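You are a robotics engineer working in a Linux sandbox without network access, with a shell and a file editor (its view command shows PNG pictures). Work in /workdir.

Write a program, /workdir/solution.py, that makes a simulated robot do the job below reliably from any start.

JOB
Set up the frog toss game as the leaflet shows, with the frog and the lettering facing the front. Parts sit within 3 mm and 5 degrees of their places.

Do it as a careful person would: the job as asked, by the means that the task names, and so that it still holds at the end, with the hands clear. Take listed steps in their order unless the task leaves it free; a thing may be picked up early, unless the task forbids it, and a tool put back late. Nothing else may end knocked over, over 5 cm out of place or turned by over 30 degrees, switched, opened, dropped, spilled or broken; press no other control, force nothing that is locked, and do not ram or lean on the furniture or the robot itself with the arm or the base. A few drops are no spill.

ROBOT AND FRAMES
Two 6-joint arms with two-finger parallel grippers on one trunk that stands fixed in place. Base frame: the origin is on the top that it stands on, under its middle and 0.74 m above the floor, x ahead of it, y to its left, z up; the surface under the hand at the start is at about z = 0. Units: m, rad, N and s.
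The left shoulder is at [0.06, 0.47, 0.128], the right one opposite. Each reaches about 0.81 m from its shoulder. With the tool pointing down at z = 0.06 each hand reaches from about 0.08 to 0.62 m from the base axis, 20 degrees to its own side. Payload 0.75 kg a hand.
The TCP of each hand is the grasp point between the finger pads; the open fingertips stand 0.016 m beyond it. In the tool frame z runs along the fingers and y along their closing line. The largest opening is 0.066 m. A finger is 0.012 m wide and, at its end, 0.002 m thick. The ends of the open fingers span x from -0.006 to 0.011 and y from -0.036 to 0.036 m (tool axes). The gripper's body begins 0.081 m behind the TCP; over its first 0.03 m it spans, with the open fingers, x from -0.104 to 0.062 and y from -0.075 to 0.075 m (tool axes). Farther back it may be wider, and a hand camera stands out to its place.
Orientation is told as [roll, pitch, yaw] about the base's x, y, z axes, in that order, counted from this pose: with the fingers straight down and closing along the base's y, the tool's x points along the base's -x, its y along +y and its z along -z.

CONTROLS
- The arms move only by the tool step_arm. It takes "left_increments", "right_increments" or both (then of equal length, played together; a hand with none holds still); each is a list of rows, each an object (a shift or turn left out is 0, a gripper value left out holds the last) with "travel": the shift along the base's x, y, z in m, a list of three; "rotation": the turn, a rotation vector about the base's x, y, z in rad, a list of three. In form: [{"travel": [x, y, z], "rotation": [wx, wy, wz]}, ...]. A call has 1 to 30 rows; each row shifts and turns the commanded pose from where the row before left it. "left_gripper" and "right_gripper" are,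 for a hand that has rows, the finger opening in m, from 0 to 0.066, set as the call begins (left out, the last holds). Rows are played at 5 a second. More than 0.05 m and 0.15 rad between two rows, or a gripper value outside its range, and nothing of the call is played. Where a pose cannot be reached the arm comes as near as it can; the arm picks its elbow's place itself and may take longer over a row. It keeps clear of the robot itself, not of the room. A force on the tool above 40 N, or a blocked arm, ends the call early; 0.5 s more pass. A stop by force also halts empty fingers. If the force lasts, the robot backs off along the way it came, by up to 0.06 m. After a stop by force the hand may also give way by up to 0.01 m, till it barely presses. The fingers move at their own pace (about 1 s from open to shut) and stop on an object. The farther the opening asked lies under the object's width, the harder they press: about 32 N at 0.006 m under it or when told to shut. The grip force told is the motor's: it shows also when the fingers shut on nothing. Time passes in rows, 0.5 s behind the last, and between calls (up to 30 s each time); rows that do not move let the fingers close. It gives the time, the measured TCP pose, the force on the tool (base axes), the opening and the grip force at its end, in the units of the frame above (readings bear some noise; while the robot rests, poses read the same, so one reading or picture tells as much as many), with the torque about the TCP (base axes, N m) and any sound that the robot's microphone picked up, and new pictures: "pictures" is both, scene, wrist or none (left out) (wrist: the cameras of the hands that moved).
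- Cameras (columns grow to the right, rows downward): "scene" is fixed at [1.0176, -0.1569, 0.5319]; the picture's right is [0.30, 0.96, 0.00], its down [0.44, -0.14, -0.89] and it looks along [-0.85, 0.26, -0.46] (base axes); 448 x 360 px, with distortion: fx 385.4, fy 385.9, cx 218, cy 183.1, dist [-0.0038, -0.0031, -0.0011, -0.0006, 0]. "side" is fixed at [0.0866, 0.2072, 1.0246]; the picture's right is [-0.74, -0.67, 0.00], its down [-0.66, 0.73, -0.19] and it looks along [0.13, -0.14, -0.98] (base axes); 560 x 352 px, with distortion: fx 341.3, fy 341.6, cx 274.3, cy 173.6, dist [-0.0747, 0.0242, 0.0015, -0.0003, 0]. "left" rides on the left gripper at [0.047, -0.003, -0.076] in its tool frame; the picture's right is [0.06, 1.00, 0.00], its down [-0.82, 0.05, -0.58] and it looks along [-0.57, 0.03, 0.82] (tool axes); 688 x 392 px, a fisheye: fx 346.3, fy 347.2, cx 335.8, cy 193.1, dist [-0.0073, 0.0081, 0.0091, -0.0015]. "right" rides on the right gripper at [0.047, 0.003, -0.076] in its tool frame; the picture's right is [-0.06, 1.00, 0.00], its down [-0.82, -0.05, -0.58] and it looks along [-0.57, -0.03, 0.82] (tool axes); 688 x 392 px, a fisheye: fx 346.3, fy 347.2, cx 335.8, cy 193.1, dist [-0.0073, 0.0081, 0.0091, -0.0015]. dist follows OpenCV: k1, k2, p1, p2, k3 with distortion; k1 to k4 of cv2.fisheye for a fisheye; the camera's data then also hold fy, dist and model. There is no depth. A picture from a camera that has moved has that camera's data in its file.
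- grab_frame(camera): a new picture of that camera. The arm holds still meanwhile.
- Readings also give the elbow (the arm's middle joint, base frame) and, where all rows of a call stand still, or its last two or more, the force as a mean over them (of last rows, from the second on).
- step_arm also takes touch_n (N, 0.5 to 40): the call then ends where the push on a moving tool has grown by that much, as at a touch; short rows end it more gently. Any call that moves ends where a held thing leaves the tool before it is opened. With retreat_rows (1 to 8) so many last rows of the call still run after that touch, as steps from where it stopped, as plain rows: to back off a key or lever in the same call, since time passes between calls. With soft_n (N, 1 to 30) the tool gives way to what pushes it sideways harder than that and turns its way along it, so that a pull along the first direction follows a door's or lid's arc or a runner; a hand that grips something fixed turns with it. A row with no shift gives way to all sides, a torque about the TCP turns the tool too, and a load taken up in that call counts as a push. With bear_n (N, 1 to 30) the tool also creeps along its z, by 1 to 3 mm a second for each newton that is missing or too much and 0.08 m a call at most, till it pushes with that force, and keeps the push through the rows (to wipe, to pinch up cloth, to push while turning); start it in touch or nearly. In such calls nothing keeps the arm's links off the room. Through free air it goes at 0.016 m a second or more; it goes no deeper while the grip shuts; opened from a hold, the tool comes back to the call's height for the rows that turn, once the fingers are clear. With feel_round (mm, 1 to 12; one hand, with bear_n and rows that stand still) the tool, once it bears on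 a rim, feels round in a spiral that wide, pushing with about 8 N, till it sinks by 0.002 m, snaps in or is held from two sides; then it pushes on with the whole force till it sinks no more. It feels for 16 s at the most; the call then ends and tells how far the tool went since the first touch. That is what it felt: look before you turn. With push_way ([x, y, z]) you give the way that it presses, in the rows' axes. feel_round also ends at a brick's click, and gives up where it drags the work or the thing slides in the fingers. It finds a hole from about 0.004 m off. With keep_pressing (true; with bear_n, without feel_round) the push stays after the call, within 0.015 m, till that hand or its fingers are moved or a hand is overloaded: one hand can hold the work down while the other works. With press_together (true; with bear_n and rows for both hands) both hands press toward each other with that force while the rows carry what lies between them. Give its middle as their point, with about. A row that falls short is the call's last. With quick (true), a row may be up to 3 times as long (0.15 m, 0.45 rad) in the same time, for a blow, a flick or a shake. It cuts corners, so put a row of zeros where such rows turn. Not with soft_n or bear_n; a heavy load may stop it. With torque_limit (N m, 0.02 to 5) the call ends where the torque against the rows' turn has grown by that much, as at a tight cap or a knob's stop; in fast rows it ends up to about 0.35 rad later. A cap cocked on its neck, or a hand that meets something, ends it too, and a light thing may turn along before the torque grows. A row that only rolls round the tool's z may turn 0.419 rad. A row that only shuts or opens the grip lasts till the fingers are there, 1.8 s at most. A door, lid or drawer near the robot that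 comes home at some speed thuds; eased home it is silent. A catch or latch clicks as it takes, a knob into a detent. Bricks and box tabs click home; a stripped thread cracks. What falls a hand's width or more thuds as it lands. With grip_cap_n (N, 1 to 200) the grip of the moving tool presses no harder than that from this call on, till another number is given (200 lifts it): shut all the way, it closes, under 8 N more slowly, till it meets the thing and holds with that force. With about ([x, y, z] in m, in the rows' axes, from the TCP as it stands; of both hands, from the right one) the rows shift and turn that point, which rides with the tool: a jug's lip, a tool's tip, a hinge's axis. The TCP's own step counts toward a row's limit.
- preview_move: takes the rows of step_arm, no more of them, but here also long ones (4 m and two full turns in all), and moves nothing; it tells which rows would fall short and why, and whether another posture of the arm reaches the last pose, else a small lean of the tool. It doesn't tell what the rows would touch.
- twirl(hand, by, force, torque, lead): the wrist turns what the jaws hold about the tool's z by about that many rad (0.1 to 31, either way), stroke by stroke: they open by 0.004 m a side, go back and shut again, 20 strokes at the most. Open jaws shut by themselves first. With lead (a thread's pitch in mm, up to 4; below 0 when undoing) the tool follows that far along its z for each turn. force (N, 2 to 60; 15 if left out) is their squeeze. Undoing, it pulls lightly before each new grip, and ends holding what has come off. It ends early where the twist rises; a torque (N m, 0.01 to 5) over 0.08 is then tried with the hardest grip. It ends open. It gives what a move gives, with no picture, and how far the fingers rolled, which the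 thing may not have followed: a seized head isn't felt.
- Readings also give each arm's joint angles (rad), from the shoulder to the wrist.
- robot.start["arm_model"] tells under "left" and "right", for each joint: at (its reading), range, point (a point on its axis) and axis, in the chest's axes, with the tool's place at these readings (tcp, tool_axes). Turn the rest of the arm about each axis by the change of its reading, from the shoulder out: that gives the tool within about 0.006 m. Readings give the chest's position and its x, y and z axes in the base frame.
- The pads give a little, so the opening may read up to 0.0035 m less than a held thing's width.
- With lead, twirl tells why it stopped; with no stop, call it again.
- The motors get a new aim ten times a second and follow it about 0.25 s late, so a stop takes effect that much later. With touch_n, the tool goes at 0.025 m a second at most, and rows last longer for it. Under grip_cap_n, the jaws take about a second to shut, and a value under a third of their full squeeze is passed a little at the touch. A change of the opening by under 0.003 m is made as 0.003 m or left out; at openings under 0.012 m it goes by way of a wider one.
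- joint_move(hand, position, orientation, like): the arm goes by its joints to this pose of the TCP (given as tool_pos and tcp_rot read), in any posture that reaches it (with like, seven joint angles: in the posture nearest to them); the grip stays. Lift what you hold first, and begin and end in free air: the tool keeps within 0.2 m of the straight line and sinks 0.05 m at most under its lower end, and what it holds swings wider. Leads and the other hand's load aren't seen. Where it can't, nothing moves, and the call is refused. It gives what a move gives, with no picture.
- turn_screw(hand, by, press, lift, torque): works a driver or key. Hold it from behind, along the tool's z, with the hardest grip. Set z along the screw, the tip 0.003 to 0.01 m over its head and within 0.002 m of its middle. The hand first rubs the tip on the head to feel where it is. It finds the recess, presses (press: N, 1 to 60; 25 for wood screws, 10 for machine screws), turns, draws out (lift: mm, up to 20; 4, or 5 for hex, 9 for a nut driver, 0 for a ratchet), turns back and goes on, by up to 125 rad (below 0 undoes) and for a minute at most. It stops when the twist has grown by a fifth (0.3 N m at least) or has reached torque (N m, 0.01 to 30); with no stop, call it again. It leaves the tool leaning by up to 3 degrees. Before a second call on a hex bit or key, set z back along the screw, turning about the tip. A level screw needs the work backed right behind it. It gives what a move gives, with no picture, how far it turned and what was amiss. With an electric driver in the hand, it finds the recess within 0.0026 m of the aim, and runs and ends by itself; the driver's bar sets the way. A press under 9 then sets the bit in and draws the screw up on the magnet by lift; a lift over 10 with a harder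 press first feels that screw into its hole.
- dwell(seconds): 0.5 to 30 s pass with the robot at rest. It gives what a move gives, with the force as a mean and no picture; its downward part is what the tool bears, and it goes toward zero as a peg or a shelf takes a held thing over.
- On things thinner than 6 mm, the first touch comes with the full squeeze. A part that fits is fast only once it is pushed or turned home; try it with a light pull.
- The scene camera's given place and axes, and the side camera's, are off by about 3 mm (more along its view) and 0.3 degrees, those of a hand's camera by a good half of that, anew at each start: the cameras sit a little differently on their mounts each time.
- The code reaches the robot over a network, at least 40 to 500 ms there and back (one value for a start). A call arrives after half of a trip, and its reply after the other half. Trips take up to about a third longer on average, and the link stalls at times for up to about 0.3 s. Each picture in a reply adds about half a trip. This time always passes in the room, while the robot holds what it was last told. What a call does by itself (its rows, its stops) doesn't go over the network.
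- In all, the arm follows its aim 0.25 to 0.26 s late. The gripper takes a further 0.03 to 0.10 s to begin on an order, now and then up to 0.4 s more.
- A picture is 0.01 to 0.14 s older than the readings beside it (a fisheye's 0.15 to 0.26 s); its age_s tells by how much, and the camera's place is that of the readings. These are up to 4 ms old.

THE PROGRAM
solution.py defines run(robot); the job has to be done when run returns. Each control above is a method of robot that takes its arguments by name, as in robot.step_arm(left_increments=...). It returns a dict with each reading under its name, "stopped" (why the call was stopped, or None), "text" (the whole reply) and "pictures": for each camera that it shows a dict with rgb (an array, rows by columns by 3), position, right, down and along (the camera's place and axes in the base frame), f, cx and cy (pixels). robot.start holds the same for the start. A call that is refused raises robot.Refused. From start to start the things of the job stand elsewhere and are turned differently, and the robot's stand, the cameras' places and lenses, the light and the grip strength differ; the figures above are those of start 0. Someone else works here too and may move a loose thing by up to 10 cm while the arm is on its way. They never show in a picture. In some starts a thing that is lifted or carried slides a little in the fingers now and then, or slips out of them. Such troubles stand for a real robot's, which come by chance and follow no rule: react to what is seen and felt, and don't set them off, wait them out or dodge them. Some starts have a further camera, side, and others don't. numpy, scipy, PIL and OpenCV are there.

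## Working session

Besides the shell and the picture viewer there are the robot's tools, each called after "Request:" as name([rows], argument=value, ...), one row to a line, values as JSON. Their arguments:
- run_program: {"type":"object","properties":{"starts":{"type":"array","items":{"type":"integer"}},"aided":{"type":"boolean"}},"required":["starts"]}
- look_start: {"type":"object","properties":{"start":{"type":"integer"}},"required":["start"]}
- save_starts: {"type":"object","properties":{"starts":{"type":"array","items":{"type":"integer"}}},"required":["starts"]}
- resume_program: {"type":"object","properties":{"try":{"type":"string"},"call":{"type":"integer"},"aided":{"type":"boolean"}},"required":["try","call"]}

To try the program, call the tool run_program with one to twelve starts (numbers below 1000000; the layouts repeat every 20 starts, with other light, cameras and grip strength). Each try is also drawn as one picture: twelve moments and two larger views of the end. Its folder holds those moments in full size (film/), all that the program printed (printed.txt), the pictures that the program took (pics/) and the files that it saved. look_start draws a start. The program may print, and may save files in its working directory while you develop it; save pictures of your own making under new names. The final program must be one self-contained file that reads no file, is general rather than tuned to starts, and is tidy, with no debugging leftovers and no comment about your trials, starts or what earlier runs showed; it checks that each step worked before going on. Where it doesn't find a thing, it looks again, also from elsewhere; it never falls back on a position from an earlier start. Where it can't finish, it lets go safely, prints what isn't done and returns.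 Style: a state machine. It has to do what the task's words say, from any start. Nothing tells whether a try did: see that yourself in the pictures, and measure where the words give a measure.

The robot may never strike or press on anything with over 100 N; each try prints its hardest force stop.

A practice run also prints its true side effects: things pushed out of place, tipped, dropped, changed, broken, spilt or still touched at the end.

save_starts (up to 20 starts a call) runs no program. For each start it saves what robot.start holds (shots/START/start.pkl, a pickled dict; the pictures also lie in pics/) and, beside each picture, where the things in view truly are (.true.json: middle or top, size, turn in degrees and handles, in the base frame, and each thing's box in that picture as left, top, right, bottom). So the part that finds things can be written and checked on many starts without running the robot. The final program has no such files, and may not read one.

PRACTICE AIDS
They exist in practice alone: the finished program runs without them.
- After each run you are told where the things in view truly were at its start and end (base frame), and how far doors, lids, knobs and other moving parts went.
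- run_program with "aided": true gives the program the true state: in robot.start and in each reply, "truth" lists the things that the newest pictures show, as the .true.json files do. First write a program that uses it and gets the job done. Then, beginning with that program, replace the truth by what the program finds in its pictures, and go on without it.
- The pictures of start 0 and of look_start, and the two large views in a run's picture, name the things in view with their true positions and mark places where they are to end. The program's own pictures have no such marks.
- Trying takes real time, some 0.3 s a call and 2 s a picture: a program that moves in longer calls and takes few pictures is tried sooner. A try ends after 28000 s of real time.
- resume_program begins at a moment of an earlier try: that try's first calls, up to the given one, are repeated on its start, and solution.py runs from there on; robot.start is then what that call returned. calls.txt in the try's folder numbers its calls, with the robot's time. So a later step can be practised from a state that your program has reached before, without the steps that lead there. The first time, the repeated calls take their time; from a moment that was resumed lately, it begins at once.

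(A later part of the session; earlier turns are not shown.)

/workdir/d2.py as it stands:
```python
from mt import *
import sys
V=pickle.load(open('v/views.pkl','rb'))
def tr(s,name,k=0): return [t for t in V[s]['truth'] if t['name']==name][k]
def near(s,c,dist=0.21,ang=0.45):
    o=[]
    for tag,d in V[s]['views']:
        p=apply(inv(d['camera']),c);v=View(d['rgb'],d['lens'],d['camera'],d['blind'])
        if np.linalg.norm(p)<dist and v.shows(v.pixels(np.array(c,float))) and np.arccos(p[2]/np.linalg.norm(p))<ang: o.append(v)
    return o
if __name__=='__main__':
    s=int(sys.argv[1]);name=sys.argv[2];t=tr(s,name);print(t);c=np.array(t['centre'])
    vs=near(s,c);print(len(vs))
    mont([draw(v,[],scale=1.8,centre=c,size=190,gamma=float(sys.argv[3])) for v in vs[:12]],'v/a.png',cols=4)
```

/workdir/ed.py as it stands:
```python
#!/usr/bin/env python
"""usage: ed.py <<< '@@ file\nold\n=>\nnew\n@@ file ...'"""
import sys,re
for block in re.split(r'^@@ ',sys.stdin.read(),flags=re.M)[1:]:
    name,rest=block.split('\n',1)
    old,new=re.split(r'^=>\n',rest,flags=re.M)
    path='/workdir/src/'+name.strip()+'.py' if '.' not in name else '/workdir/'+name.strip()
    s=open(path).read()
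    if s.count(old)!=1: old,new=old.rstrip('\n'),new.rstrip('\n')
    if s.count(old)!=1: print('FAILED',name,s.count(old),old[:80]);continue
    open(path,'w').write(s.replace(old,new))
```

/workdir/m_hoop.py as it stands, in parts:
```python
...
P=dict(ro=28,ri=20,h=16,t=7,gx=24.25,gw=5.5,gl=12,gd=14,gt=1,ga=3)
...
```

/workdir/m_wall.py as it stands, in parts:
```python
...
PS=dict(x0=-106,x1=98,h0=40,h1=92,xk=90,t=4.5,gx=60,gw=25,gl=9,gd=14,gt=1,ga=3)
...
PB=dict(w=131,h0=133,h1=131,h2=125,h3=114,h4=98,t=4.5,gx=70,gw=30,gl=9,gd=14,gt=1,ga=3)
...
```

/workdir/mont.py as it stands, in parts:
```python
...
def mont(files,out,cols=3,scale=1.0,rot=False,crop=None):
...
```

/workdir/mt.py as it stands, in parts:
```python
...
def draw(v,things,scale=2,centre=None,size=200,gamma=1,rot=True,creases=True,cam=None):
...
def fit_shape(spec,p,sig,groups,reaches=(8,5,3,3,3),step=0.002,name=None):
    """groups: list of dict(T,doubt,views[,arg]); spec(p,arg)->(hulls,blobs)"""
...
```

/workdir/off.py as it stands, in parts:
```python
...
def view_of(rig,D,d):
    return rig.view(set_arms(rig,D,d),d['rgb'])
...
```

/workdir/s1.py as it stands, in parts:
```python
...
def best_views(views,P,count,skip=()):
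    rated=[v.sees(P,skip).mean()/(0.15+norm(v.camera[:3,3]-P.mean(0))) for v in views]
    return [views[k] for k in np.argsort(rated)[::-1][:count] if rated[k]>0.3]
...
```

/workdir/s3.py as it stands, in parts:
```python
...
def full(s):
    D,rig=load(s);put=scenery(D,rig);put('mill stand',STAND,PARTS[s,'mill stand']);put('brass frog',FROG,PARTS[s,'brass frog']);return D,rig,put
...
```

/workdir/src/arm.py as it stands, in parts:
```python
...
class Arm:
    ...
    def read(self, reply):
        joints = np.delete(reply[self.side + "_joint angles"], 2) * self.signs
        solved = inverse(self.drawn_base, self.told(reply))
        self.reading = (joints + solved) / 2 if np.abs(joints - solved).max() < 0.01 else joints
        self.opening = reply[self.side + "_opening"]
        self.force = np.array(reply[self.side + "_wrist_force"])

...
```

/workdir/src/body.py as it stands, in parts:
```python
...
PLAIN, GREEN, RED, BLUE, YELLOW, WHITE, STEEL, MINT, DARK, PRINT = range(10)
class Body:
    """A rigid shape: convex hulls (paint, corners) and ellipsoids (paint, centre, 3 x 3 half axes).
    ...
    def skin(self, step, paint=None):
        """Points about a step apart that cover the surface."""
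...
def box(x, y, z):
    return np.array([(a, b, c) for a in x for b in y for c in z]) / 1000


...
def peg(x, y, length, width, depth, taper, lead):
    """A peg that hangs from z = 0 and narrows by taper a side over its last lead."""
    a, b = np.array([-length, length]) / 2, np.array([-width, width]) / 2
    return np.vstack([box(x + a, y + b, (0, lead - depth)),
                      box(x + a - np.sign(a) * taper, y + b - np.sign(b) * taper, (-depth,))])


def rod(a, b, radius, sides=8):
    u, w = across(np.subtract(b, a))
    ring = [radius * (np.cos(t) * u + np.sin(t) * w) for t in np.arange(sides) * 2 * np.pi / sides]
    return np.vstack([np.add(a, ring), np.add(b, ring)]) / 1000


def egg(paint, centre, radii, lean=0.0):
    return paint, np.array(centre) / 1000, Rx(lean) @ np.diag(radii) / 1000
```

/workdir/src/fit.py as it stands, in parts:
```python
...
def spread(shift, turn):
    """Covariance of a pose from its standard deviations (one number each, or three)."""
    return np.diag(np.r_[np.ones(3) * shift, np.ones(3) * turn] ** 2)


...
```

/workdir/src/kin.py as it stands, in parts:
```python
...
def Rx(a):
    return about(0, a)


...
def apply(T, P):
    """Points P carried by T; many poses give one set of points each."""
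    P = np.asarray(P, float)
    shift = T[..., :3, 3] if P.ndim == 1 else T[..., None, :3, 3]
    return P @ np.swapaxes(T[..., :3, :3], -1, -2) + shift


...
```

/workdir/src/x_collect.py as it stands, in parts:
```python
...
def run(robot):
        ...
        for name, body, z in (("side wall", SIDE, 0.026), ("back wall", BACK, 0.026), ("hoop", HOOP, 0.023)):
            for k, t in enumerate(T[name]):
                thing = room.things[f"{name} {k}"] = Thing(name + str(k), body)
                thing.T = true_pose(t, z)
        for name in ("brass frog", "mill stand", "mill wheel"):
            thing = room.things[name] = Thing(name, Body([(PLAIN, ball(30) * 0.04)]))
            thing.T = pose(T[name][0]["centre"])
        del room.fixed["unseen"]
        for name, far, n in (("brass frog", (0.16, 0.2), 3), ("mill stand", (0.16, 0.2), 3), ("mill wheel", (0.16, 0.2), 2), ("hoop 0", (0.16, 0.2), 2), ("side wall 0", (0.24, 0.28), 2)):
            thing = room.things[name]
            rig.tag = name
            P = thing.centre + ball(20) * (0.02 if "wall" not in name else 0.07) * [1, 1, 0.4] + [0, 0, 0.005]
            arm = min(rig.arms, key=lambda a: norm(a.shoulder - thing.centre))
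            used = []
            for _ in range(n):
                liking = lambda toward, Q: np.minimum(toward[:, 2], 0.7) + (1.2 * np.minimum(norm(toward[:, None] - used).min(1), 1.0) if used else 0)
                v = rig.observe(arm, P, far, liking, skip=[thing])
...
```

```bash
cd /workdir && cat off.py mt.py s1.py s2.py s3.py m2.py show.py; ls; ls runs | head -50
```

```text
from mt import *
class Fake:
    Refused=Exception
    def __init__(s,start): s.start=start
def run_dir(s):
    return sorted(d for d in glob.glob(f'runs/0*_start{s}') if int(d[5:8])>=12 and int(d[5:8])<=16 and os.path.exists(d+'/log.pkl'))[-1]
def set_arms(rig,D,d):
    for a,q,o in zip(rig.arms,d['q'],D['offset']): a.reading=q-o;a.goal=a.q
    arm=rig.arms[d['side']=='right'];arm.reading=d['reading'];arm.goal=arm.q
    return arm
def view_of(rig,D,d):
    return rig.view(set_arms(rig,D,d),d['rgb'])
def load(s,things=None):
    D=pickle.load(open(run_dir(s)+'/log.pkl','rb'))
    rig=Rig(Fake(D['start']),things or [Thing('game table',TABLE)])
    f=f'v/cal_{run_dir(s)[5:]}.pkl'
    if not os.path.exists(f):
        cal=Calibration(rig)
        for a in rig.arms: a.find_mount([d['rgb'] for d in D['log'] if d['side']==a.side and d['tag']=='cal']);cal.mounts[a]=a.mount
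        for d in D['log']:
            if d['tag']=='cal': cal.add(view_of(rig,D,d))
        pickle.dump(([(a.offset,a.base,a.mount) for a in rig.arms],cal.table.T,cal.solve(cal.sightings,cal.places)[0],len(cal.sightings),len(cal.places)),open(f,'wb'))
    M,T,*D['info']=pickle.load(open(f,'rb'))
    for a,m in zip(rig.arms,M): a.offset,a.base,a.mount=m;a._blinds={}
    rig.room.things['game table'].T=T
    t=D['log'][-1]['truth']['game table'][0];D['fix']=T@inv(flat(*t['centre'][:2],np.radians(t['yaw']),TOP))
    return D,rig
if __name__=='__main__':
    import sys
    for s in range(int(sys.argv[1]),int(sys.argv[2])):
        D,rig=load(s);T=rig.room.things['game table'].T;print(s,D['info'],(twist(T,inv(D['fix'])@T)*1e3).round(1),[(twist(a.base,a.drawn_base)*1e3).round(1) for a in rig.arms])
# offline model tools
import glob,json,os
exec(''.join(open('/workdir/src/'+f+'.py').read() for f in ('kin','cam','body','fit','x_base')))
from mont import mont
np.set_printoptions(precision=2,suppress=True,linewidth=200)
def loadpic(f):
    p=json.load(open(f[:-4]+'.json'));p['rgb']=cv2.imread(f)[:,:,::-1].copy();return p
def border(l):
    b=np.zeros((l.height,l.width),bool);b[:2]=b[-2:]=b[:,:2]=b[:,-2:]=True;return b
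def draw(v,things,scale=2,centre=None,size=200,gamma=1,rot=True,creases=True,cam=None):
    im=(255*(np.clip(v.rgb,0,255)[:,:,::-1]/255)**gamma).astype(np.uint8);im=cv2.resize(im,None,fx=scale,fy=scale,interpolation=cv2.INTER_CUBIC)
    old=v.camera
    if cam is not None: v.camera=cam
    for t in things:
        b,T=t[:2];name=t[2] if len(t)>2 else None
        P,n,paint=expected_edges(v,b,T,name,creases)
        for u,p in zip((v.pixels(apply(T,P))+.5)*scale-.5,paint): cv2.circle(im,(int(u[0]*16),int(u[1]*16)),12,(255,255,0) if p==PLAIN else (255,0,255),-1,cv2.LINE_AA,4)
    if centre is not None:
        u=(v.pixels(np.array(centre,float))*scale).astype(int);h=int(size*scale//2);im=cv2.copyMakeBorder(im,h,h,h,h,cv2.BORDER_CONSTANT)
        u=np.clip(u,0,[im.shape[1]-2*h,im.shape[0]-2*h]);im=im[u[1]:u[1]+2*h,u[0]:u[0]+2*h]
    v.camera=old
    return np.ascontiguousarray(im[::-1,::-1]) if rot else im
def provenance(body,P):
    """linear maps from the shape's numbers to each point"""
    out=[]
    segs=[(k,i,j) for k,(_,c) in enumerate(body.hulls) for i,j in combinations(range(len(c)),2)]
    A=np.array([body.hulls[k][1][i] for k,i,j in segs]);B=np.array([body.hulls[k][1][j] for k,i,j in segs]);D=B-A
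    off=np.cumsum([0]+[len(c) for _,c in body.hulls]);nv=off[-1]
    Wt=np.zeros((len(P),nv+4*len(body.blobs)))
    t=np.clip(np.einsum('nsk,sk->ns',P[:,None]-A,D)/(np.sum(D*D,1)+1e-18),0,1);d=np.linalg.norm(A+t[...,None]*D-P[:,None],axis=2);s=d.argmin(1)
    for n in range(len(P)):
        if d[n,s[n]]<2e-6:
            k,i,j=segs[s[n]];Wt[n,off[k]+i]=1-t[n,s[n]];Wt[n,off[k]+j]=t[n,s[n]]
        elif body.blobs:
            S=[np.linalg.solve(M,P[n]-c) for _,c,M in body.blobs];k=np.argmin([abs(np.linalg.norm(x)-1) for x in S]);Wt[n,nv+4*k]=1;Wt[n,nv+4*k+1:nv+4*k+4]=S[k]
    return Wt
def numbers(h,b=()): return np.vstack([np.array(c) for _,c in h]+[np.vstack([c,np.array(M).T]) for _,c,M in b])
def fit_shape(spec,p,sig,groups,reaches=(8,5,3,3,3),step=0.002,name=None):
    """groups: list of dict(T,doubt,views[,arg]); spec(p,arg)->(hulls,blobs)"""
    p0=dict(p);p=dict(p);keys=[k for k in p if sig.get(k,sig.get('*',2))>0];S=np.array([sig.get(k,sig.get('*',2)) for k in keys],float)
    for reach in reaches:
        Hs=np.diag(1/S**2);bs=-np.array([p[k]-p0[k] for k in keys])/S**2;shares=[];cache={}
        for g in groups:
            arg=g.get('arg')
            if arg not in cache:
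                sp=spec(p,arg);N0=numbers(*sp);cache[arg]=(Body(*sp,step=step),np.array([(numbers(*spec({**p,k:p[k]+1e-3},arg))-N0)/1e-3 for k in keys]))
            body,dN=cache[arg];g['body']=body
            F=fit(body,g['T'],g['doubt'],g['views'],g.get('name',name),(reach,reach));g['fit']=F;shares.append(F.share)
            if not g.get('fixed'): g['T']=F.T
            n=6+6*len(g['views']);H=np.zeros((n+len(keys),)*2);b=np.zeros(n+len(keys))
            for k,(C,A,B) in enumerate(zip([g['doubt']]+[v.doubt for v in g['views']],[F.T]+F.cameras,[g['T']]+[v.camera for v in g['views']])):
                I=np.linalg.inv(C);H[6*k:6*k+6,6*k:6*k+6]=I;b[6*k:6*k+6]=-I@twist(A,B)
            for k,v in enumerate(g['views'],1):
                old=v.camera;v.camera=F.cameras[k-1]
                P,nr,paint=expected_edges(v,body,F.T,g.get('name',name),reach<=3)
                if len(P):
                    W=apply(F.T,P);uv=v.pixels(W);miss,w=find_edges(v,uv,nr,paint,reach)
                    G=np.stack([np.sum((v.pixels(W+1e-5*e)-uv)*nr,1)/1e-5 for e in np.eye(3)],1)
                    Js=np.einsum('knc,nc->nk',provenance(body,P)@dN,G@F.T[:3,:3])
                    J=np.hstack([G,np.cross(W-F.T[:3,3],G),-G,-np.cross(W-v.camera[:3,3],G),Js]);w=w*np.where(paint==PLAIN,.5,1)/(1+(miss/(reach/3))**2)/(0.3*reach)**2*min(1,150/len(P))
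                    at=np.r_[0:6,6*k:6*k+6,n:n+len(keys)];H[np.ix_(at,at)]+=J.T@(J*w[:,None]);b[at]+=J.T@(w*miss)
                v.camera=old
            X=np.linalg.solve(H[:n,:n],np.c_[H[:n,n:],b[:n]]);Hs+=H[n:,n:]-H[n:,:n]@X[:,:-1];bs+=b[n:]-H[n:,:n]@X[:,-1]
        d=np.linalg.solve(Hs,bs)
        for k,x in zip(keys,d):p[k]+=x
    print('share',np.round(shares,2)[:14],np.mean(shares).round(2))
    sd=np.sqrt(np.diag(np.linalg.inv(Hs)))
    print(', '.join('%s=%.2f%s'%(k,p[k],'?' if s>0.3*S[i] else '') for i,(k,s) in enumerate(zip(keys,sd))))
    return p
def mount0(h):
    s=1 if h=='right' else -1
    R=np.array([[-0.0593*s,-0.8166,-0.5742],[0.9982,-0.0486*s,-0.0342*s],[0,-0.5752,0.818]]);u,_,v=np.linalg.svd(R)
    return pose((0.047,0.003*s,-0.076),u@v)
exec(''.join(open('/workdir/src/'+f+'.py').read() for f in ('shapes','search','arm','room','rig','survey')))
import pickle
def blind_of(l,mount,opening,grow=5):
    b=border(l).astype(np.uint8)
    for _,c in finger_hulls(opening):
        P=Body([(0,c)]).skin(0.004);uv=l.pixels(apply(inv(mount),P))
        cv2.fillConvexPoly(b,cv2.convexHull(uv.round().astype(np.int32)),1)
    return cv2.dilate(b,np.ones((2*grow+1,)*2,np.uint8))>0
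def fit_mount(pic,h,o):
    l=Lens(pic);v=View(pic['rgb'],l,moved(mount0(h),(0,0,1)),border(l));v.doubt=spread(0.0017,0.003)
    F=fit(Body(finger_hulls(o)),pose((0,0,1)),spread(1e-5,1e-5),[v],None,(16,10,6,4,4))
    return moved(F.cameras[0],(0,0,-1)),F
def calibrate(pics,h,G,mount):
    """pics with nominal camera poses; G true table top pose. returns function nominal cam -> true cam"""
    import a2
    l=Lens(pics[0]);bl=blind_of(l,mount,0.066);obs=[]
    for p in pics:
        g=cv2.GaussianBlur(a2.feat(p['rgb']),(0,0),0.8);T=a2.coarse(g,~bl,l,inv(camera_pose(p))@G)
        v=View(p['rgb'],l,G@inv(T),bl);v.doubt=spread(0.01,0.03);F=fit(TABLE,G,spread(1e-5,1e-5),[v])
        if F.good(): obs.append((inverse(SH[h],camera_pose(p)@inv(mount0(h))),F.cameras[0],F.covariance[6:,6:]))
        else: print('bad',F.share)
    def cam(x,q): return forward(SH[h],q+x[:6])[0]@mount@pose(x[6:9],rot(x[9:12]))
    def res(x): return np.r_[np.concatenate([np.linalg.cholesky(np.linalg.inv(C+spread(.0005,.002))).T@twist(cam(x,q),flat(*x[12:15])@T) for q,T,C in obs]),x[:6]/.1,x[6:9]/.001,x[9:12]/.003,x[12:15]/[.002,.002,.005]]
    r=least_squares(res,np.zeros(15));print(h,(r.x*1e3).round(1),'rms',np.sqrt(np.mean(r.fun**2)).round(2))
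    return lambda p:inv(flat(*r.x[12:15]))@cam(r.x,inverse(SH[h],camera_pose(p)@inv(mount0(h))))
def true_pose(t,z=None):
    c=np.array(t['centre'],float)
    if z is not None:c[2]=z
    return pose(c,Rz(np.radians(t['yaw'])))
from off import *
import sys,time
def best_views(views,P,count,skip=()):
    rated=[v.sees(P,skip).mean()/(0.15+norm(v.camera[:3,3]-P.mean(0))) for v in views]
    return [views[k] for k in np.argsort(rated)[::-1][:count] if rated[k]>0.3]
def planar(xs,ys,yaws,z=0):
    x,y,a=grid(xs,ys,yaws);return pose(np.stack([x,y,0*x+z],1),Rz(a))
def joined(pieces):
    return Body([(p,apply(T,c)) for b,T in pieces for p,c in b.hulls],step=.004)
WALLS=[(BACK,flat(-.05,0,np.pi/2,.026)),(SIDE,flat(0,0,np.pi/2,.026)),(SIDE,flat(.05,0,np.pi/2,.026))]
HOOPS=[(HOOP,flat(.0425,y,0,.023)) for y in (.005,.09)]
def allspots(views,paint,z):
    S=sorted([s for v in views for s in spots(v,paint,z)],key=lambda s:-s[0]);out=[]
    for a,p in S:
        for o in out:
            if norm(o[1]-p)<.04: o[0]+=a;break
        else: out.append([a,p])
    return sorted(out,key=lambda s:-s[0])
if __name__=='__main__':
  for s in range(int(sys.argv[1]),int(sys.argv[2])):
    D,rig=load(s);tr=D['log'][0]['truth']|D['log'][-1]['truth'];room=rig.room
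    views=[view_of(rig,D,d) for d in D['log'] if d['tag'] in('cal','over')]
    t0=time.time();G=D['fix']@true_pose(tr['frog game leaflet'][0],0)
    vs=best_views(views,np.stack(grid([.55,.62],np.linspace(-.15,.3,6),[.06,.16]),1),6)
    T,sc=search(leaflet_pictures(),planar(np.arange(.48,.8,.03),np.arange(-.25,.4,.03),np.radians(np.arange(-130,-49,10))),np.array([.015,.015,0,0,0,.08]),vs,.008,count=3)
    out=f'{s:2d} leaf {(sc*1e4).round()} {(twist(T[0],G)[[0,1,5]]*1e3).round()} {time.time()-t0:.1f}s'
    room.things['leaflet']=Thing('leaflet',LEAFLET);room.things['leaflet'].T=T[0]
    for name,body,members,paint,z,px in (('wall board',RACK,WALLS,RED,.06,.008),('target board',BOARD,HOOPS,YELLOW,.05,.004)):
        t0=time.time()
        for v in views: rig.furnish(v)
        G=D['fix']@true_pose(tr[name][0],0);P=np.vstack([apply(M,b.skin(px,paint)) for b,M in members]);whole=joined([(body,np.eye(4))]+members)
        for p in spots(views,paint,[z])[:3]:
            vs=best_views(views,p+ball(20)*[.07,.07,.02],4);r=np.arange(-.06,.061,.02)
            T,sc=search([(paint,P)],planar(p[0]+r,p[1]+r,np.arange(24)*np.pi/12)@pose(-P.mean(0)*[1,1,0]),np.array([.012,.012,0,0,0,.13]),vs,px)
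            Fs=[fit(whole,t,spread([.01,.01,.001],[.005,.005,.1]),vs) for t in T];F=max(Fs,key=lambda F:F.share)
            out+=f' | {name[:4]} {[round(float(f.share),2) for f in Fs[:4]]} {(twist(F.T,G)[[0,1,2,5]]*1e3).round()}'
            if F.good(.5): break
        room.things[name]=Thing(name,whole);room.things[name].T=F.T;out+=f' {time.time()-t0:.1f}s'
    print(out,flush=True)
from s1 import *
def scenery(D,rig):
    tr=D['log'][0]['truth']|D['log'][-1]['truth'];room=rig.room
    def put(name,body,T): room.things[name]=Thing(name,body);room.things[name].T=T
    put('leaflet',LEAFLET,D['fix']@true_pose(tr['frog game leaflet'][0],0))
    for name,body,members in (('wall board',RACK,WALLS),('target board',BOARD,HOOPS)):
        G=D['fix']@true_pose(tr[name][0],0);put(name,body,G)
        for k,(b,M) in enumerate(members): put(name+str(k),b,G@M)
    return put
ROT=Rotation.random(1500,random_state=0).as_matrix()
if __name__=='__main__':
  ims=[];res={}
  for s in range(int(sys.argv[1]),int(sys.argv[2])):
    D,rig=load(s);put=scenery(D,rig);out=f'{s:2d}'
    for name,body,paint,twins in (('mill stand',STAND,BLUE,[Rz(np.pi)]),('brass frog',FROG,YELLOW,[])):
        ds=[d for d in D['log'] if d['tag']==name];c=apply(D['fix'],ds[-1]['truth'][name][0]['centre']);t0=time.time()
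        ov=[view_of(rig,D,d) for d in D['log'] if d['tag'] in('cal','over')]
        sp=spots(ov,paint,(.02,.045,.085));k=np.argmin([norm((p-c)[:2]) for p in sp]);out+=f' | spot {k}/{len(sp)} {((sp[k]-c)*1e3).round()}'
        vs=[view_of(rig,D,d) for d in ds][:int(sys.argv[3])];P=body.skin(.003,paint)
        T,sc=search([(paint,P)],pose(sp[k],ROT)@pose(-P.mean(0)),np.array([.008]*3+[.35]*3),vs,.003,twins=Thing('',body,None,twins).twins)
        t1=time.time()
        Fs=[fit(body,t,spread(.005,.2),vs) for t in T];F=max(Fs,key=lambda F:F.share);put(name,body,F.T);res[s,name]=F.T
        W=apply(F.T,body.corners)
        out+=f' {(sc[:3]*1e4).round(1)} {np.round([f.share for f in Fs],2)} z {W[:,2].min()*1e3:.0f} {t1-t0:.1f}+{time.time()-t1:.1f}s'
        ims+=[draw(v,[(body,F.T)],scale=1,centre=c,size=170,cam=cam,gamma=.8) for v,cam in list(zip(vs,F.cameras))[:2]]
    print(out,flush=True)
  mont(ims,f'v/a{sys.argv[1]}.png',cols=8);pickle.dump(res,open(f'v/parts{sys.argv[1]}.pkl','wb'))
from s2 import *
PARTS={**pickle.load(open('v/parts0.pkl','rb')),**pickle.load(open('v/parts10.pkl','rb'))}
def full(s):
    D,rig=load(s);put=scenery(D,rig);put('mill stand',STAND,PARTS[s,'mill stand']);put('brass frog',FROG,PARTS[s,'brass frog']);return D,rig,put
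WT=[pose(R=Rz(b)@Rx(a*np.pi/2)) for a in range(4) for b in (0,np.pi)]
if __name__=='__main__':
  ims=[];res={}
  for s in range(int(sys.argv[1]),int(sys.argv[2])):
    D,rig,put=full(s);name='mill wheel';out=f'{s:2d}'
    ov=[view_of(rig,D,d) for d in D['log'] if d['tag'] in('cal','over')];B=rig.room.things['target board'].T
    c=apply(D['fix'],D['log'][1]['truth'].get(name,D['log'][-1]['truth'][name])[0]['centre'])
    sp=spots(ov,WHITE,(.025,));k=np.argmin([norm((p-c)[:2]) for p in sp]);out+=f' spot {k}/{len(sp)} {((sp[k]-c)*1e3).round()}'
    layers=[(p,WHEEL.skin(.003,p)) for p in (WHITE,STEEL)]
    ds=[d for d in D['log'] if d['tag']==name];c2=apply(D['fix'],ds[-1]['truth'][name][0]['centre'])
    for vs,cc,seeds in ((best_views(ov,apply(B,ball(20)*[.07,.12,0]+[0,0,.03]),3),c,B@planar(np.arange(-.07,.071,.014),np.arange(-.12,.121,.014),np.arange(12)*np.pi/12,.023)),
                     ([view_of(rig,D,d) for d in ds],c2,planar(c2[0]+np.arange(-.04,.041,.01),c2[1]+np.arange(-.04,.041,.01),np.arange(12)*np.pi/12,.023))):
        t0=time.time();T,sc=search(layers,seeds,np.array([.007,.007,0,0,0,.15]),vs,.003,twins=WT)
        Fs=[fit(WHEEL,t,spread(.005,[.03,.03,.2]),vs) for t in T];F=max(Fs,key=lambda F:F.share)
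        out+=f' | {(sc[:3]*1e4).round(1)} {np.round([f.share for f in Fs],2)} {((F.T[:3,3]-cc)*1e3).round()} {time.time()-t0:.1f}s'
    res[s,name]=F.T
    ims+=[draw(v,[(WHEEL,F.T)],scale=1.3,centre=c2,size=150,cam=cam,gamma=1.5) for v,cam in list(zip(vs,F.cameras))[:2]]
    print(out,flush=True)
  mont(ims,f'v/a{sys.argv[1]}.png',cols=8);pickle.dump(res,open(f'v/wheel{sys.argv[1]}.pkl','wb'))
from s3 import *
import re
PARTS.update({**pickle.load(open('v/wheel0.pkl','rb')),**pickle.load(open('v/wheel10.pkl','rb'))})
what=sys.argv[1];name=dict(frog='brass frog',stand='mill stand',wheel='mill wheel',hoop='hoop 0')[what]
src=open(f'm_{what}.py').read();exec(src[src.index('P=dict'):src.index('if __name__')])
if what=='frog':
    P.update(px=22.3,py0=-23.4,py1=23.4,ph=7.1,pw=14,pd=18,pt=1,by=2.3,bz=24.5,bx=16.9,bl=24.2,bh=16.2,ba=-42.7,ly=-15.8,lz=33.3,lx=16.2,ll=16.3,lh=4.5,la=4.6,uy=-12.9,uz=44.1,ux=16.2,ul=16.3,uh=5.3,ua=-25,
      ex=9,ey=-9.9,ez=49.6,er=4.3,hx=14.4,hy=8.9,hz=15.3,hw=8.3,hl=14.4,hh=8.3,ha=-19.5,ax=14.2,ay=-8.5,az=25,fx=16.2,fy=-17.5,fr=4.2,mx=11.7,my=-13.9);sig={'*':2,'ba':10,'la':8,'ua':8,'ha':8,'pt':.7}
if what=='stand': P.update(ox=30.9,oy=25.9,h=3.9,iy=19.7,py=9,pz=45.8,ny=3,nz=33.5,cy=5,cz=42.5,gw=6,gl=12);sig={'*':1}
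if what=='wheel': sig={'*':1}
G=[]
for s in range(20):
    if what=='wheel' and s in (7,16): continue
    D,rig,put=full(s);vs=[view_of(rig,D,d) for d in D['log'] if d['tag']==name]
    for v in vs:v.doubt=spread(0.0005,0.002)
    G.append(dict(T=PARTS[s,name],doubt=spread(.003,.05),views=vs,name=name))
p=fit_shape(spec,P,sig,G,(6,5,4,3,3,3,3))
b=G[0]['body'];print(np.round([apply(g['T'],b.corners)[:,2].min()*1e3 for g in G],1))
mont([draw(v,[(g['body'],g['T'])],scale=1.5,centre=apply(g['T'],b.middle),size=170,gamma=.8,cam=c) for g in G[:6] for v,c in list(zip(g['views'],g['fit'].cameras))],f'v/m_{what}.png',cols=6)
from mt import *
import sys
D=pickle.load(open(sys.argv[1]+'/log.pkl','rb'))
L=D['log']
a,b=(int(sys.argv[2]),int(sys.argv[3])) if len(sys.argv)>3 else (0,len(L))
sc=float(sys.argv[4]) if len(sys.argv)>4 else .45
ims=[]
for k,d in list(enumerate(L))[a:b]:
    im=cv2.resize(np.ascontiguousarray(d['rgb'][::-1,::-1,::-1]).astype(np.uint8),None,fx=sc,fy=sc,interpolation=cv2.INTER_AREA)
    cv2.putText(im,f"{k} {d['tag']} {d['side'][0]}",(3,12),0,.45,(0,0,255),1);ims.append(im)
    if len(sys.argv)>5: print(k,d['tag'],d['side'],d['time'],(d['miss']*1e3).round())
mont(ims,'v/a.png',cols=int(1600/(688*sc)))
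a1.py
a2.py
a3.py
a4.py
build.sh
c1.py
c2.py
c3.py
d1.py
d2.py
d3.py
d4.py
d5.py
d6.py
d7.py
ed.py
l1.py
m2.py
m_board.py
m_finger.py
m_frog.py
m_hoop.py
m_stand.py
m_wall.py
m_wheel.py
mont.py
mt.py
o1.py
off.py
pics
r1.py
runs
s1.py
s2.py
s3.py
shots
show.py
solution.py
src
start0
t_table.py
v
w1.py
x1.py
x2.py
x3.py
x4.py
x5.py
x6.py
x7.py
xb.py
002_start0
003_start0
003_start1
003_start3
004_start0
005_start10
005_start9
006_start9
007_start0
008_start0
009_start0
010_start21
010_start42
011_start0
012_start0
013_start1
013_start10
013_start2
013_start3
013_start4
013_start5
013_start6
013_start7
013_start8
013_start9
014_start10
014_start11
014_start12
014_start13
014_start14
014_start15
014_start16
014_start17
014_start18
014_start19
014_start3
014_start9
```

```bash
cd /workdir && cat m_frog.py m_hoop.py m_wall.py | head -90; cat src/x_base.py | head -70; cat mont.py
```

```text
from d2 import *
P=dict(px=21,py0=-22,py1=22,ph=6,pw=13,pd=14,by=5,bz=24,bx=15,bl=22,bh=16,ba=-30,ly=-15,lz=33,lx=18,ll=15,lh=4,la=0,uy=-13,uz=46,ux=18,ul=17,uh=5,ua=-20,
 ex=9,ey=-10,ez=53,er=5,hx=16,hy=8,hz=12,hw=7,hl=14,hh=7,ha=0,ax=13,ay=-10,az=28,fx=15,fy=-16,fr=3,mx=12,my=-14,pt=1.5,pl=3)
def spec(p,arg=None):
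    r=np.radians
    H=[(YELLOW,box((-p['px'],p['px']),(p['py0'],p['py1']),(0,p['ph']))),(YELLOW,peg(0,0,p['pw'],p['pw'],p['pd'],p['pt'],p['pl']))]
    B=[egg(YELLOW,(0,p['by'],p['bz']),(p['bx'],p['bl'],p['bh']),r(p['ba'])),egg(YELLOW,(0,p['ly'],p['lz']),(p['lx'],p['ll'],p['lh']),r(p['la'])),egg(YELLOW,(0,p['uy'],p['uz']),(p['ux'],p['ul'],p['uh']),r(p['ua']))]
    for s in(-1,1):
        B+=[egg(YELLOW,(s*p['ex'],p['ey'],p['ez']),(p['er'],)*3),egg(YELLOW,(s*p['hx'],p['hy'],p['hz']),(p['hw'],p['hl'],p['hh']),r(p['ha']))]
        H+=[(YELLOW,rod((s*p['ax'],p['ay'],p['az']),(s*p['fx'],p['fy'],p['ph']),p['fr'],6))]
    H+=[(PLAIN,rod((0,p['my'],33),(0,p['my'],45),p['mx'],10))]
    return H,B
if __name__=='__main__':
    G=[]
    for s in (10,9):
        t=tr(s,'brass frog');print(t);vs=near(s,t['centre'])
        for v in vs:v.doubt=spread(0.0007,0.003)
        G.append(dict(T=true_pose(t,t['foot_top_z'][1]-0.058)@pose((0,0.005,0)),doubt=spread(0.003,[.003,.003,.02]),views=vs))
    p=fit_shape(spec,P,{'*':2,'ba':10,'la':8,'ua':8,'ha':8,'pw':0,'pd':0,'pt':0,'pl':0},G,(12,10,8,6,5,4,3,3,3))
    for g in G: print(g['T'][:3,3]*1e3,np.degrees(yaw_of(g['T'])))
    b=G[0]['body'];print(b.corners.min(0)*1e3,b.corners.max(0)*1e3)
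    mont([draw(v,[(g['body'],g['T'])],scale=1.8,centre=apply(g['T'],b.middle),size=190,gamma=.8,cam=c) for g in G for v,c in list(zip(g['views'],g['fit'].cameras))[1:7]],'v/a.png',cols=4)
from d2 import *
P=dict(ro=28,ri=20,h=16,t=7,gx=24.25,gw=5.5,gl=12,gd=14,gt=1,ga=3)
def spec(p,arg=None):
    H=[]
    for s in(-1,1):
        H+=[(YELLOW,box((s*p['ri'],s*p['ro']),(-p['t'],p['t']),(0,p['h']))),(PLAIN,peg(s*p['gx'],0,p['gw'],p['gl'],p['gd'],p['gt'],p['ga']))]
    for k in range(6):
        H+=[(YELLOW,plate([(r*np.cos(a),p['h']+r*np.sin(a)) for r in(p['ri'],p['ro']) for a in np.radians([30*k,30*k+30])],(-p['t'],p['t'])))]
    return H,()
if __name__=='__main__':
    G=[]
    for s in (10,9):
        t=tr(s,'hoop');vs=near(s,t['centre'])[:14];print(t)
        for v in vs:v.doubt=spread(0.0007,0.003)
        T=true_pose(t,0.023)
        G.append(dict(T=T,doubt=spread(0.003,.03),views=vs))
    p=fit_shape(spec,P,{'*':1.5,'gx':0,'gw':0,'gl':0,'gd':0,'gt':0,'ga':0},G,(10,8,6,5,4,3,3,3,3))
    for g in G: print(g['T'][:3,3]*1e3,np.degrees(yaw_of(g['T'])))
    b=G[0]['body'];print(b.corners.min(0)*1e3,b.corners.max(0)*1e3)
    mont([draw(v,[(g['body'],g['T'])],scale=1.8,centre=apply(g['T'],b.middle),size=170,gamma=1,cam=c) for g in G[:1] for v,c in list(zip(g['views'],g['fit'].cameras))[3:7]]+[cv2.imread('v/b.png')[:306,306*k:306*k+306] for k in range(4)],'v/a.png',cols=4)
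from d2 import *
def mkv(d):
    v=View(d['rgb'],d['lens'],d['camera'],d['blind']);v.doubt=spread(0.001,0.003)
    v.room={'f':(Body(finger_hulls(d['lo'])),d['left']),'r':(Body(finger_hulls(0.066)),d['right'])};return v
PS=dict(x0=-106,x1=98,h0=40,h1=92,xk=90,t=4.5,gx=60,gw=25,gl=9,gd=14,gt=1,ga=3)
def side(p,arg=None):
    return [(RED,plate([(p['x0'],0),(p['x1'],0),(p['x1'],p['h1']),(p['xk'],p['h1']+.01),(p['x0'],p['h0'])],(-p['t'],p['t'])))]+[(YELLOW,peg(s*p['gx'],0,p['gw'],p['gl'],p['gd'],p['gt'],p['ga'])) for s in(-1,1)],()
PB=dict(w=131,h0=133,h1=131,h2=125,h3=114,h4=98,t=4.5,gx=70,gw=30,gl=9,gd=14,gt=1,ga=3)
def back(p,arg=None):
    return [(RED,plate([(-p['w'],0),(p['w'],0)]+[(k*p['w']/4,p['h%d'%abs(k)]) for k in range(-4,5)],(-p['t'],p['t'])))]+[(YELLOW,peg(s*p['gx'],0,p['gw'],p['gl'],p['gd'],p['gt'],p['ga'])) for s in(-1,1)],()
ims=[]
for name,spec,P,dz in (('side wall',side,PS,.039),('back wall',back,PB,.0595)):
    G=[]
    for tag,d in V[0]['views']:
        if tag!=name: continue
        t=[x for x in d['truth'] if x['name']==name and x['centre'][2]>.1][0]
        R=d['left'][:3,:3]@TOOL_DOWN
        G.append(dict(T=pose(t['centre'],R)@pose((0.004*(name=='side wall'),0,-dz)),doubt=spread(0.003,.02),views=[mkv(d)]))
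    p=fit_shape(spec,P,{'*':3,'t':0,'gx':0.01,'h1':1 if name=='side wall' else 3,'gl':.3},G,(14,12,10,8,6,5,4,3,3,3,3),step=0.003)
    b=G[0]['body'];print(b.corners.min(0)*1e3,b.corners.max(0)*1e3)
    ims+=[draw(g['views'][0],[(g['body'],g['T'])],scale=1.6,cam=g['fit'].cameras[0])[100:560,250:950] for g in (G[0],G[2],G[5])]
mont(ims,'v/a.png',cols=2)
import pickle,time
SH={'left':np.array([0.06,0.47,0.128]),'right':np.array([0.06,-0.47,0.128])}
SG={'left':np.array([-1,1,1,-1,1,-1.]),'right':np.ones(6)}
def Rm(rpy): return Rotation.from_euler('xyz',rpy).as_matrix()@TOOL_DOWN
def rdT(d,h): return pose(d[h+'_tool_pos'],Rm(d[h+'_tcp_rot']))
def rdq(d,h): return np.delete(np.array(d[h+'_joint angles']),2)*SG[h]
LOG=[]
class XArm:
    def __init__(s,robot,h):
        s.r=robot;s.h=h;s.upd(robot.start);s.C=s.T.copy()
    def upd(s,d):
        s.d=d;s.T=rdT(d,s.h);s.q=rdq(d,s.h)
    def ok(s,T):
        q=inverse(SH[s.h],T)
        return q is not None and q[2]>0.45 and np.all(q>JOINT_LOW+.1) and np.all(q<JOINT_HIGH-.1) and q[4]>0.3
    def go(s,T,rest=2,tag='',v=0.03,**k):
        if not s.ok(T):
            print('unreachable',T[:3,3]);return None
        q0=inverse(SH[s.h],s.C);q1=inverse(SH[s.h],T)
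        n=int(max(1,np.ceil(np.linalg.norm(T[:3,3]-s.C[:3,3])/v),np.ceil(np.abs(q1-q0)[3:].sum()/0.13)))
        while True:
            Ts=[s.C]
            for i in range(1,n+1):
                X=forward(SH[s.h],q0+(q1-q0)*i/n)[0] if angle(T,s.C)>0.5 else pose(R=rot(rotvec(T[:3,:3]@s.C[:3,:3].T)*i/n)@s.C[:3,:3])
                X[:3,3]=s.C[:3,3]+(T[:3,3]-s.C[:3,3])*i/n; Ts.append(X)
            if max(angle(a,b) for a,b in zip(Ts,Ts[1:]))<0.145: break
            n+=1
        rows=[{'travel':(b[:3,3]-a[:3,3]).tolist(),'rotation':rotvec(b[:3,:3]@a[:3,:3].T).tolist()} for a,b in zip(Ts,Ts[1:])]+[{}]*rest
        while len(rows)>30:
            s.r.step_arm(**{s.h+'_increments':rows[:25]});rows=rows[25:]
        d=s.r.step_arm(**{s.h+'_increments':rows},**k)
        s.C=T.copy();s.upd(d);d['cmd']=T.copy();d['hand']=s.h;d['tag']=tag;LOG.append(d)
        if d['stopped'] or 'reach' in d['text']: print('STOP',d['stopped'],[l for l in d['text'].split('\n') if 'reach' in l]); s.C=s.T.copy()
        return d
def save(): pickle.dump(LOG,open('log.pkl','wb'))
def truth(d,name):
    t=[x for x in d['truth'] if x['name']==name]
    return t
CAM=pose((0.047,0,-0.076),np.array([[0,1,0],[-0.82,0,-0.573],[-0.573,0,0.82]]).T)
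def aim(target,dist,yaw,pitch,roll=0):
    R=Rz(yaw)@Ry(pitch)@Rx(roll)@TOOL_DOWN
    look=R@unit([-0.35,0,0.94])
    return pose(np.array(target)-look*dist-R@CAM[:3,3],R)
def qrows(a,qs):
    rows=[];C=a.C
    for q in qs:
        T=forward(SH[a.h],q)[0];rows.append({'travel':(T[:3,3]-C[:3,3]).tolist(),'rotation':rotvec(T[:3,:3]@C[:3,:3].T).tolist()});C=T
    return rows,C
def qgo(a,qs,tag='',**k):
    rows,C=qrows(a,qs);d=a.r.step_arm(**{a.h+'_increments':rows},**k);a.C=C;a.upd(d);d['cmd']=C;d['hand']=a.h;d['tag']=tag;LOG.append(d)
    if d['stopped']: print(d['stopped']);a.C=a.T.copy()
    return d
def pathok(a,T):
    h=a.h
    return a.ok(T) and all(a.ok(pose(a.C[:3,3]*(1-t)+T[:3,3]*t,forward(SH[h],inverse(SH[h],a.C)*(1-t)+inverse(SH[h],T)*t)[0])) for t in np.linspace(0,1,12))
def lowest(T):
    P=[(x,y,z) for x in(-.104,.062) for y in(-.075,.075) for z in (-.081,-.13)]+[(0,y,.016) for y in(-.04,.04)]
    return apply(T,P)
def calib(a,c,n,rng):
    sg=1 if a.h=='right' else -1
    while n:
        T=aim(c+np.r_[rng.uniform(-.07,.07,2),0],rng.uniform(0.17,0.34),sg*rng.uniform(-1.3,2.6),rng.uniform(-0.5,0.6),rng.uniform(-0.4,0.4))
        if not pathok(a,T) or T[2,3]<0.15 or T[0,3]>0.42 or T[0,3]<0.17 or (T[1,3]>0.1 and T[2,3]<0.2): continue
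        a.go(T,pictures='wrist',tag='cal');n-=1
JOINT_LOW = np.array([-3.05, -1.81, 0.035, -3.05, -1.83, -3.05])
JOINT_HIGH = np.array([3.05, 1.22, 3.10, 3.05, 2.19, 3.05])
import cv2,numpy as np,sys,glob,os
def mont(files,out,cols=3,scale=1.0,rot=False,crop=None):
    ims=[]
    for f in files:
        im=cv2.imread(f) if isinstance(f,str) else f
        if crop: im=im[crop[1]:crop[3],crop[0]:crop[2]]
        if rot: im=im[::-1,::-1]
        im=cv2.resize(np.ascontiguousarray(im),None,fx=scale,fy=scale,interpolation=cv2.INTER_CUBIC if scale>1 else cv2.INTER_AREA)
        if isinstance(f,str): cv2.putText(im,os.path.basename(f)[:-4],(3,15),0,0.5,(0,255,255),1)
        ims.append(im)
    H=max(i.shape[0] for i in ims);W=max(i.shape[1] for i in ims)
    ims=[cv2.copyMakeBorder(i,0,H-i.shape[0],0,W-i.shape[1],cv2.BORDER_CONSTANT) for i in ims]
    while len(ims)%cols: ims.append(ims[0]*0)
    cv2.imwrite(out,np.vstack([np.hstack(ims[i:i+cols]) for i in range(0,len(ims),cols)]))
```

View /workdir/start0/pics/000_side.png

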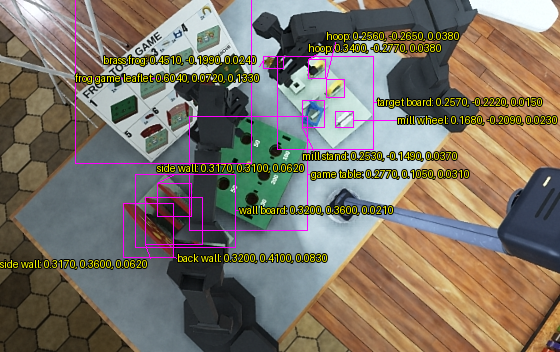

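View /workdir/start0/pics/000_scene.png

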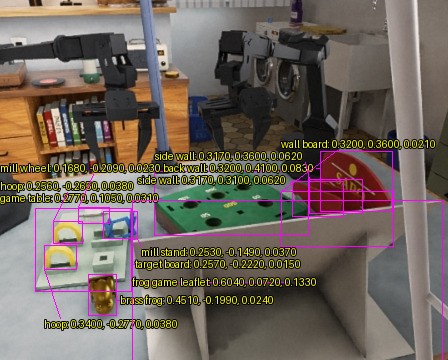

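```bash
cd /workdir && ./ed.py <<'E'
@@ shapes
    """Origin under the middle of its plate; it faces -y."""
    hulls = [(YELLOW, box((-22.3, 22.3), (-23.4, 23.4), (0, 7.1))), (YELLOW, peg(0, 0, 14, 14, 18, 1, 3)),
             (PLAIN, rod((0, -13.9, 33), (0, -13.9, 45), 11.7, 10))]
    blobs = [egg(YELLOW, (0, 2.3, 24.5), (16.9, 24.2, 16.2), -0.745), egg(YELLOW, (0, -15.8, 33.3), (16.2, 16.3, 4.5), 0.08),
             egg(YELLOW, (0, -12.9, 44.1), (16.2, 16.3, 5.3), -0.44)]
    for s in (-1, 1):
        hulls.append((YELLOW, rod((14.2 * s, -8.5, 25), (16.2 * s, -17.5, 7), 4.2, 6)))
        blobs += [egg(YELLOW, (9 * s, -9.9, 49.6), (4.3, 4.3, 4.3)), egg(YELLOW, (14.4 * s, 8.9, 15.3), (8.3, 14.4, 8.3), -0.34)]
=>
    """Origin where its peg meets its plate; it faces -y."""
    hulls = [(YELLOW, box((-22.2, 22.2), (-21.4, 25.2), (0, 7.2))), (YELLOW, peg(0, 0, 14, 14, 18.2, 1.1, 3.5)),
             (PLAIN, rod((0, -13.5, 33), (0, -13.5, 45), 11.2, 10))]
    blobs = [egg(YELLOW, (0, 3.9, 24.3), (16.7, 24.5, 16.6), -0.755), egg(YELLOW, (0, -14.2, 33), (16, 16, 5.1), 0.06),
             egg(YELLOW, (0, -11, 44), (16.1, 16.2, 5.2), -0.447)]
    for s in (-1, 1):
        hulls.append((YELLOW, rod((15.7 * s, -9.1, 23.8), (16.3 * s, -16.1, 7.2), 3.5, 6)))
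        blobs += [egg(YELLOW, (9 * s, -8.1, 49.5), (4.4, 4.4, 4.4)), egg(YELLOW, (14.4 * s, 10.8, 15.5), (8.3, 14.4, 8.2), -0.35)]
@@ shapes
        hulls += [(BLUE, box((21 * s, 30.9 * s), (-25.9, 25.9), (0, 3.9))), (BLUE, box((-21, 21), (19.7 * s, 25.9 * s), (0, 3.9))),
                  (BLUE, box((25.1 * s, 30.9 * s), (-9, 9), (3.9, 33.5))), (PLAIN, peg(28 * s, 0, 6, 12, 14, 1, 3))]
        for t in (-1, 1):
            tine = [(3, 33.5), (3, 42.5), (5, 45.8), (9, 45.8), (9, 33.5)]
=>
        hulls += [(BLUE, box((21 * s, 30.9 * s), (-25.9, 25.9), (0, 3.8))), (BLUE, box((-21, 21), (19.7 * s, 25.9 * s), (0, 3.8))),
                  (BLUE, box((25.1 * s, 30.9 * s), (-9, 9), (3.8, 33.4))), (PLAIN, peg(28 * s, 0, 6, 12, 14.2, 1, 3))]
        for t in (-1, 1):
            tine = [(3, 33.4), (3, 41.8), (4.9, 45.7), (9, 45.7), (9, 33.4)]
@@ shapes
    paddles = [(WHITE, box((-20, 20), (-19, 19), (-1, 1)) @ Rx(a)) for a in (np.pi / 4, -np.pi / 4)]
    return Body(paddles + [(STEEL, rod((-23, 0, 0), (23, 0, 0), 4.5, 12)), (STEEL, rod((-36, 0, 0), (36, 0, 0), 2.4, 12))])
=>
    paddles = [(WHITE, box((-20, 20), (-19.1, 19.1), (-0.9, 0.9)) @ Rx(a)) for a in (np.pi / 4, -np.pi / 4)]
    return Body(paddles + [(STEEL, rod((-23.5, 0, 0), (23.5, 0, 0), 5, 12)), (STEEL, rod((-36, 0, 0), (36, 0, 0), 2.3, 12))])
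E
cat > m3.py <<'E'
from s3 import *
what=sys.argv[1]
G=[]
if what=='hoop':
    src=open(f'm_hoop.py').read();exec(src[src.index('P=dict'):src.index('if __name__')]);P.update(ro=28,ri=20.1,h=15.9);sig={'*':1,'gx':0,'gw':0,'gl':0,'gd':0,'gt':0,'ga':0};tag='hoop 0';names=['target board0','target board1']
else:
    src=open('m_wall.py').read();exec(src[src.index('PS=dict'):src.index('ims=[]')]);tag='side wall 0'
    if what=='side': spec,P,names=side,PS,['wall board1','wall board2'];P.update(x0=-105,x1=99,h0=35,h1=89,xk=98,gd=17,gt=.01);sig={'*':2,'t':.3,'gx':1,'gl':0,'gd':0,'gt':0,'ga':0,'xk':0}
    else: spec,P,names=back,PB,['wall board0'];P.update({'h%d'%k:130-2.2*k*k for k in range(5)},gd=17,gt=.01);sig={'*':2,'t':.3,'gx':1,'gl':0,'gd':0,'gt':0,'ga':0}
for s in range(20):
    D,rig,put=full(s)
    for name in names:
        vs=[view_of(rig,D,d) for d in D['log'] if d['tag'] in (tag,'mill wheel','over')];T=rig.room.things[name].T;b=rig.room.things[name].body
        vs=best_views(vs,apply(T,b.skin(.01)),3,[name])
        for v in vs:v.doubt=spread(0.0005,0.002)
        G.append(dict(T=T,doubt=spread(.003,.02),views=vs,name=name))
p=fit_shape(spec,P,sig,G,(6,5,4,3,3,3,3),step=.002 if what=='hoop' else .004)
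b=G[0]['body'];print(np.round([g['T'][2,3]*1e3 for g in G],1))
mont([draw(v,[(g['body'],g['T'],g['name'])],scale=1.5 if what=='hoop' else 1,centre=apply(g['T'],b.middle),size=170 if what=='hoop' else 300,gamma=.8,cam=c) for g in G[:12:3] for v,c in list(zip(g['views'],g['fit'].cameras))],f'v/m_{what}.png',cols=6)
E
export OMP_NUM_THREADS=1; (python m3.py hoop > v/o1.txt 2>&1 &  python m3.py side > v/o2.txt 2>&1; wait); python m3.py back; cat v/o1.txt v/o2.txt
```

```text
share [0.95 0.95 0.84 0.52 0.71 0.71 0.76 0.95 0.84 0.88 0.88 0.99 0.74 0.77] 0.8
w=130.94, h0=129.96, h1=127.71, h2=120.87, h3=108.81, h4=91.22, t=4.18, gx=70.02?, gw=29.99?
[25.9 26.3 26.3 26.1 25.7 25.2 26.  25.6 25.6 20.  26.4 25.7 24.1 25.7 25.5 25.7 25.9 25.7 25.5 25.8]
share [0.92 0.92 0.7  0.78 0.94 0.96 0.83 0.65 0.74 0.66 0.86 0.78 0.97 0.98] 0.84
ro=27.97, ri=20.07, h=15.87, t=6.91
[23.1 23.3 22.2 22.6 22.5 22.9 22.6 22.3 22.3 22.9 23.4 23.4 22.4 22.3 22.9 22.2 23.4 22.4 22.9 22.8 23.7 23.5 22.7 23.1 23.2 23.  23.1 23.2 21.9 22.3 23.1 22.4 23.4 23.3 22.5 22.7 23.5 23.8 23.4
 22.9]
share [0.86 0.81 0.93 0.84 0.88 0.92 0.8  0.83 0.74 0.9  0.7  0.75 0.76 0.82] 0.84
x0=-97.35, x1=104.46, h0=32.46, h1=90.92, t=4.52, gx=60.17?, gw=25.44?
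[28.1 26.3 25.7 25.9 26.3 26.8 26.2 24.1 26.  26.3 26.6 27.5 27.4 26.  25.3 26.5 25.9 25.3 27.  26.9 27.1 27.1 25.3 24.5 22.4 24.6 27.5 27.4 24.6 25.7 23.9 24.5 25.7 27.4 27.  24.3 25.7 26.3 26.
 26.5]
```

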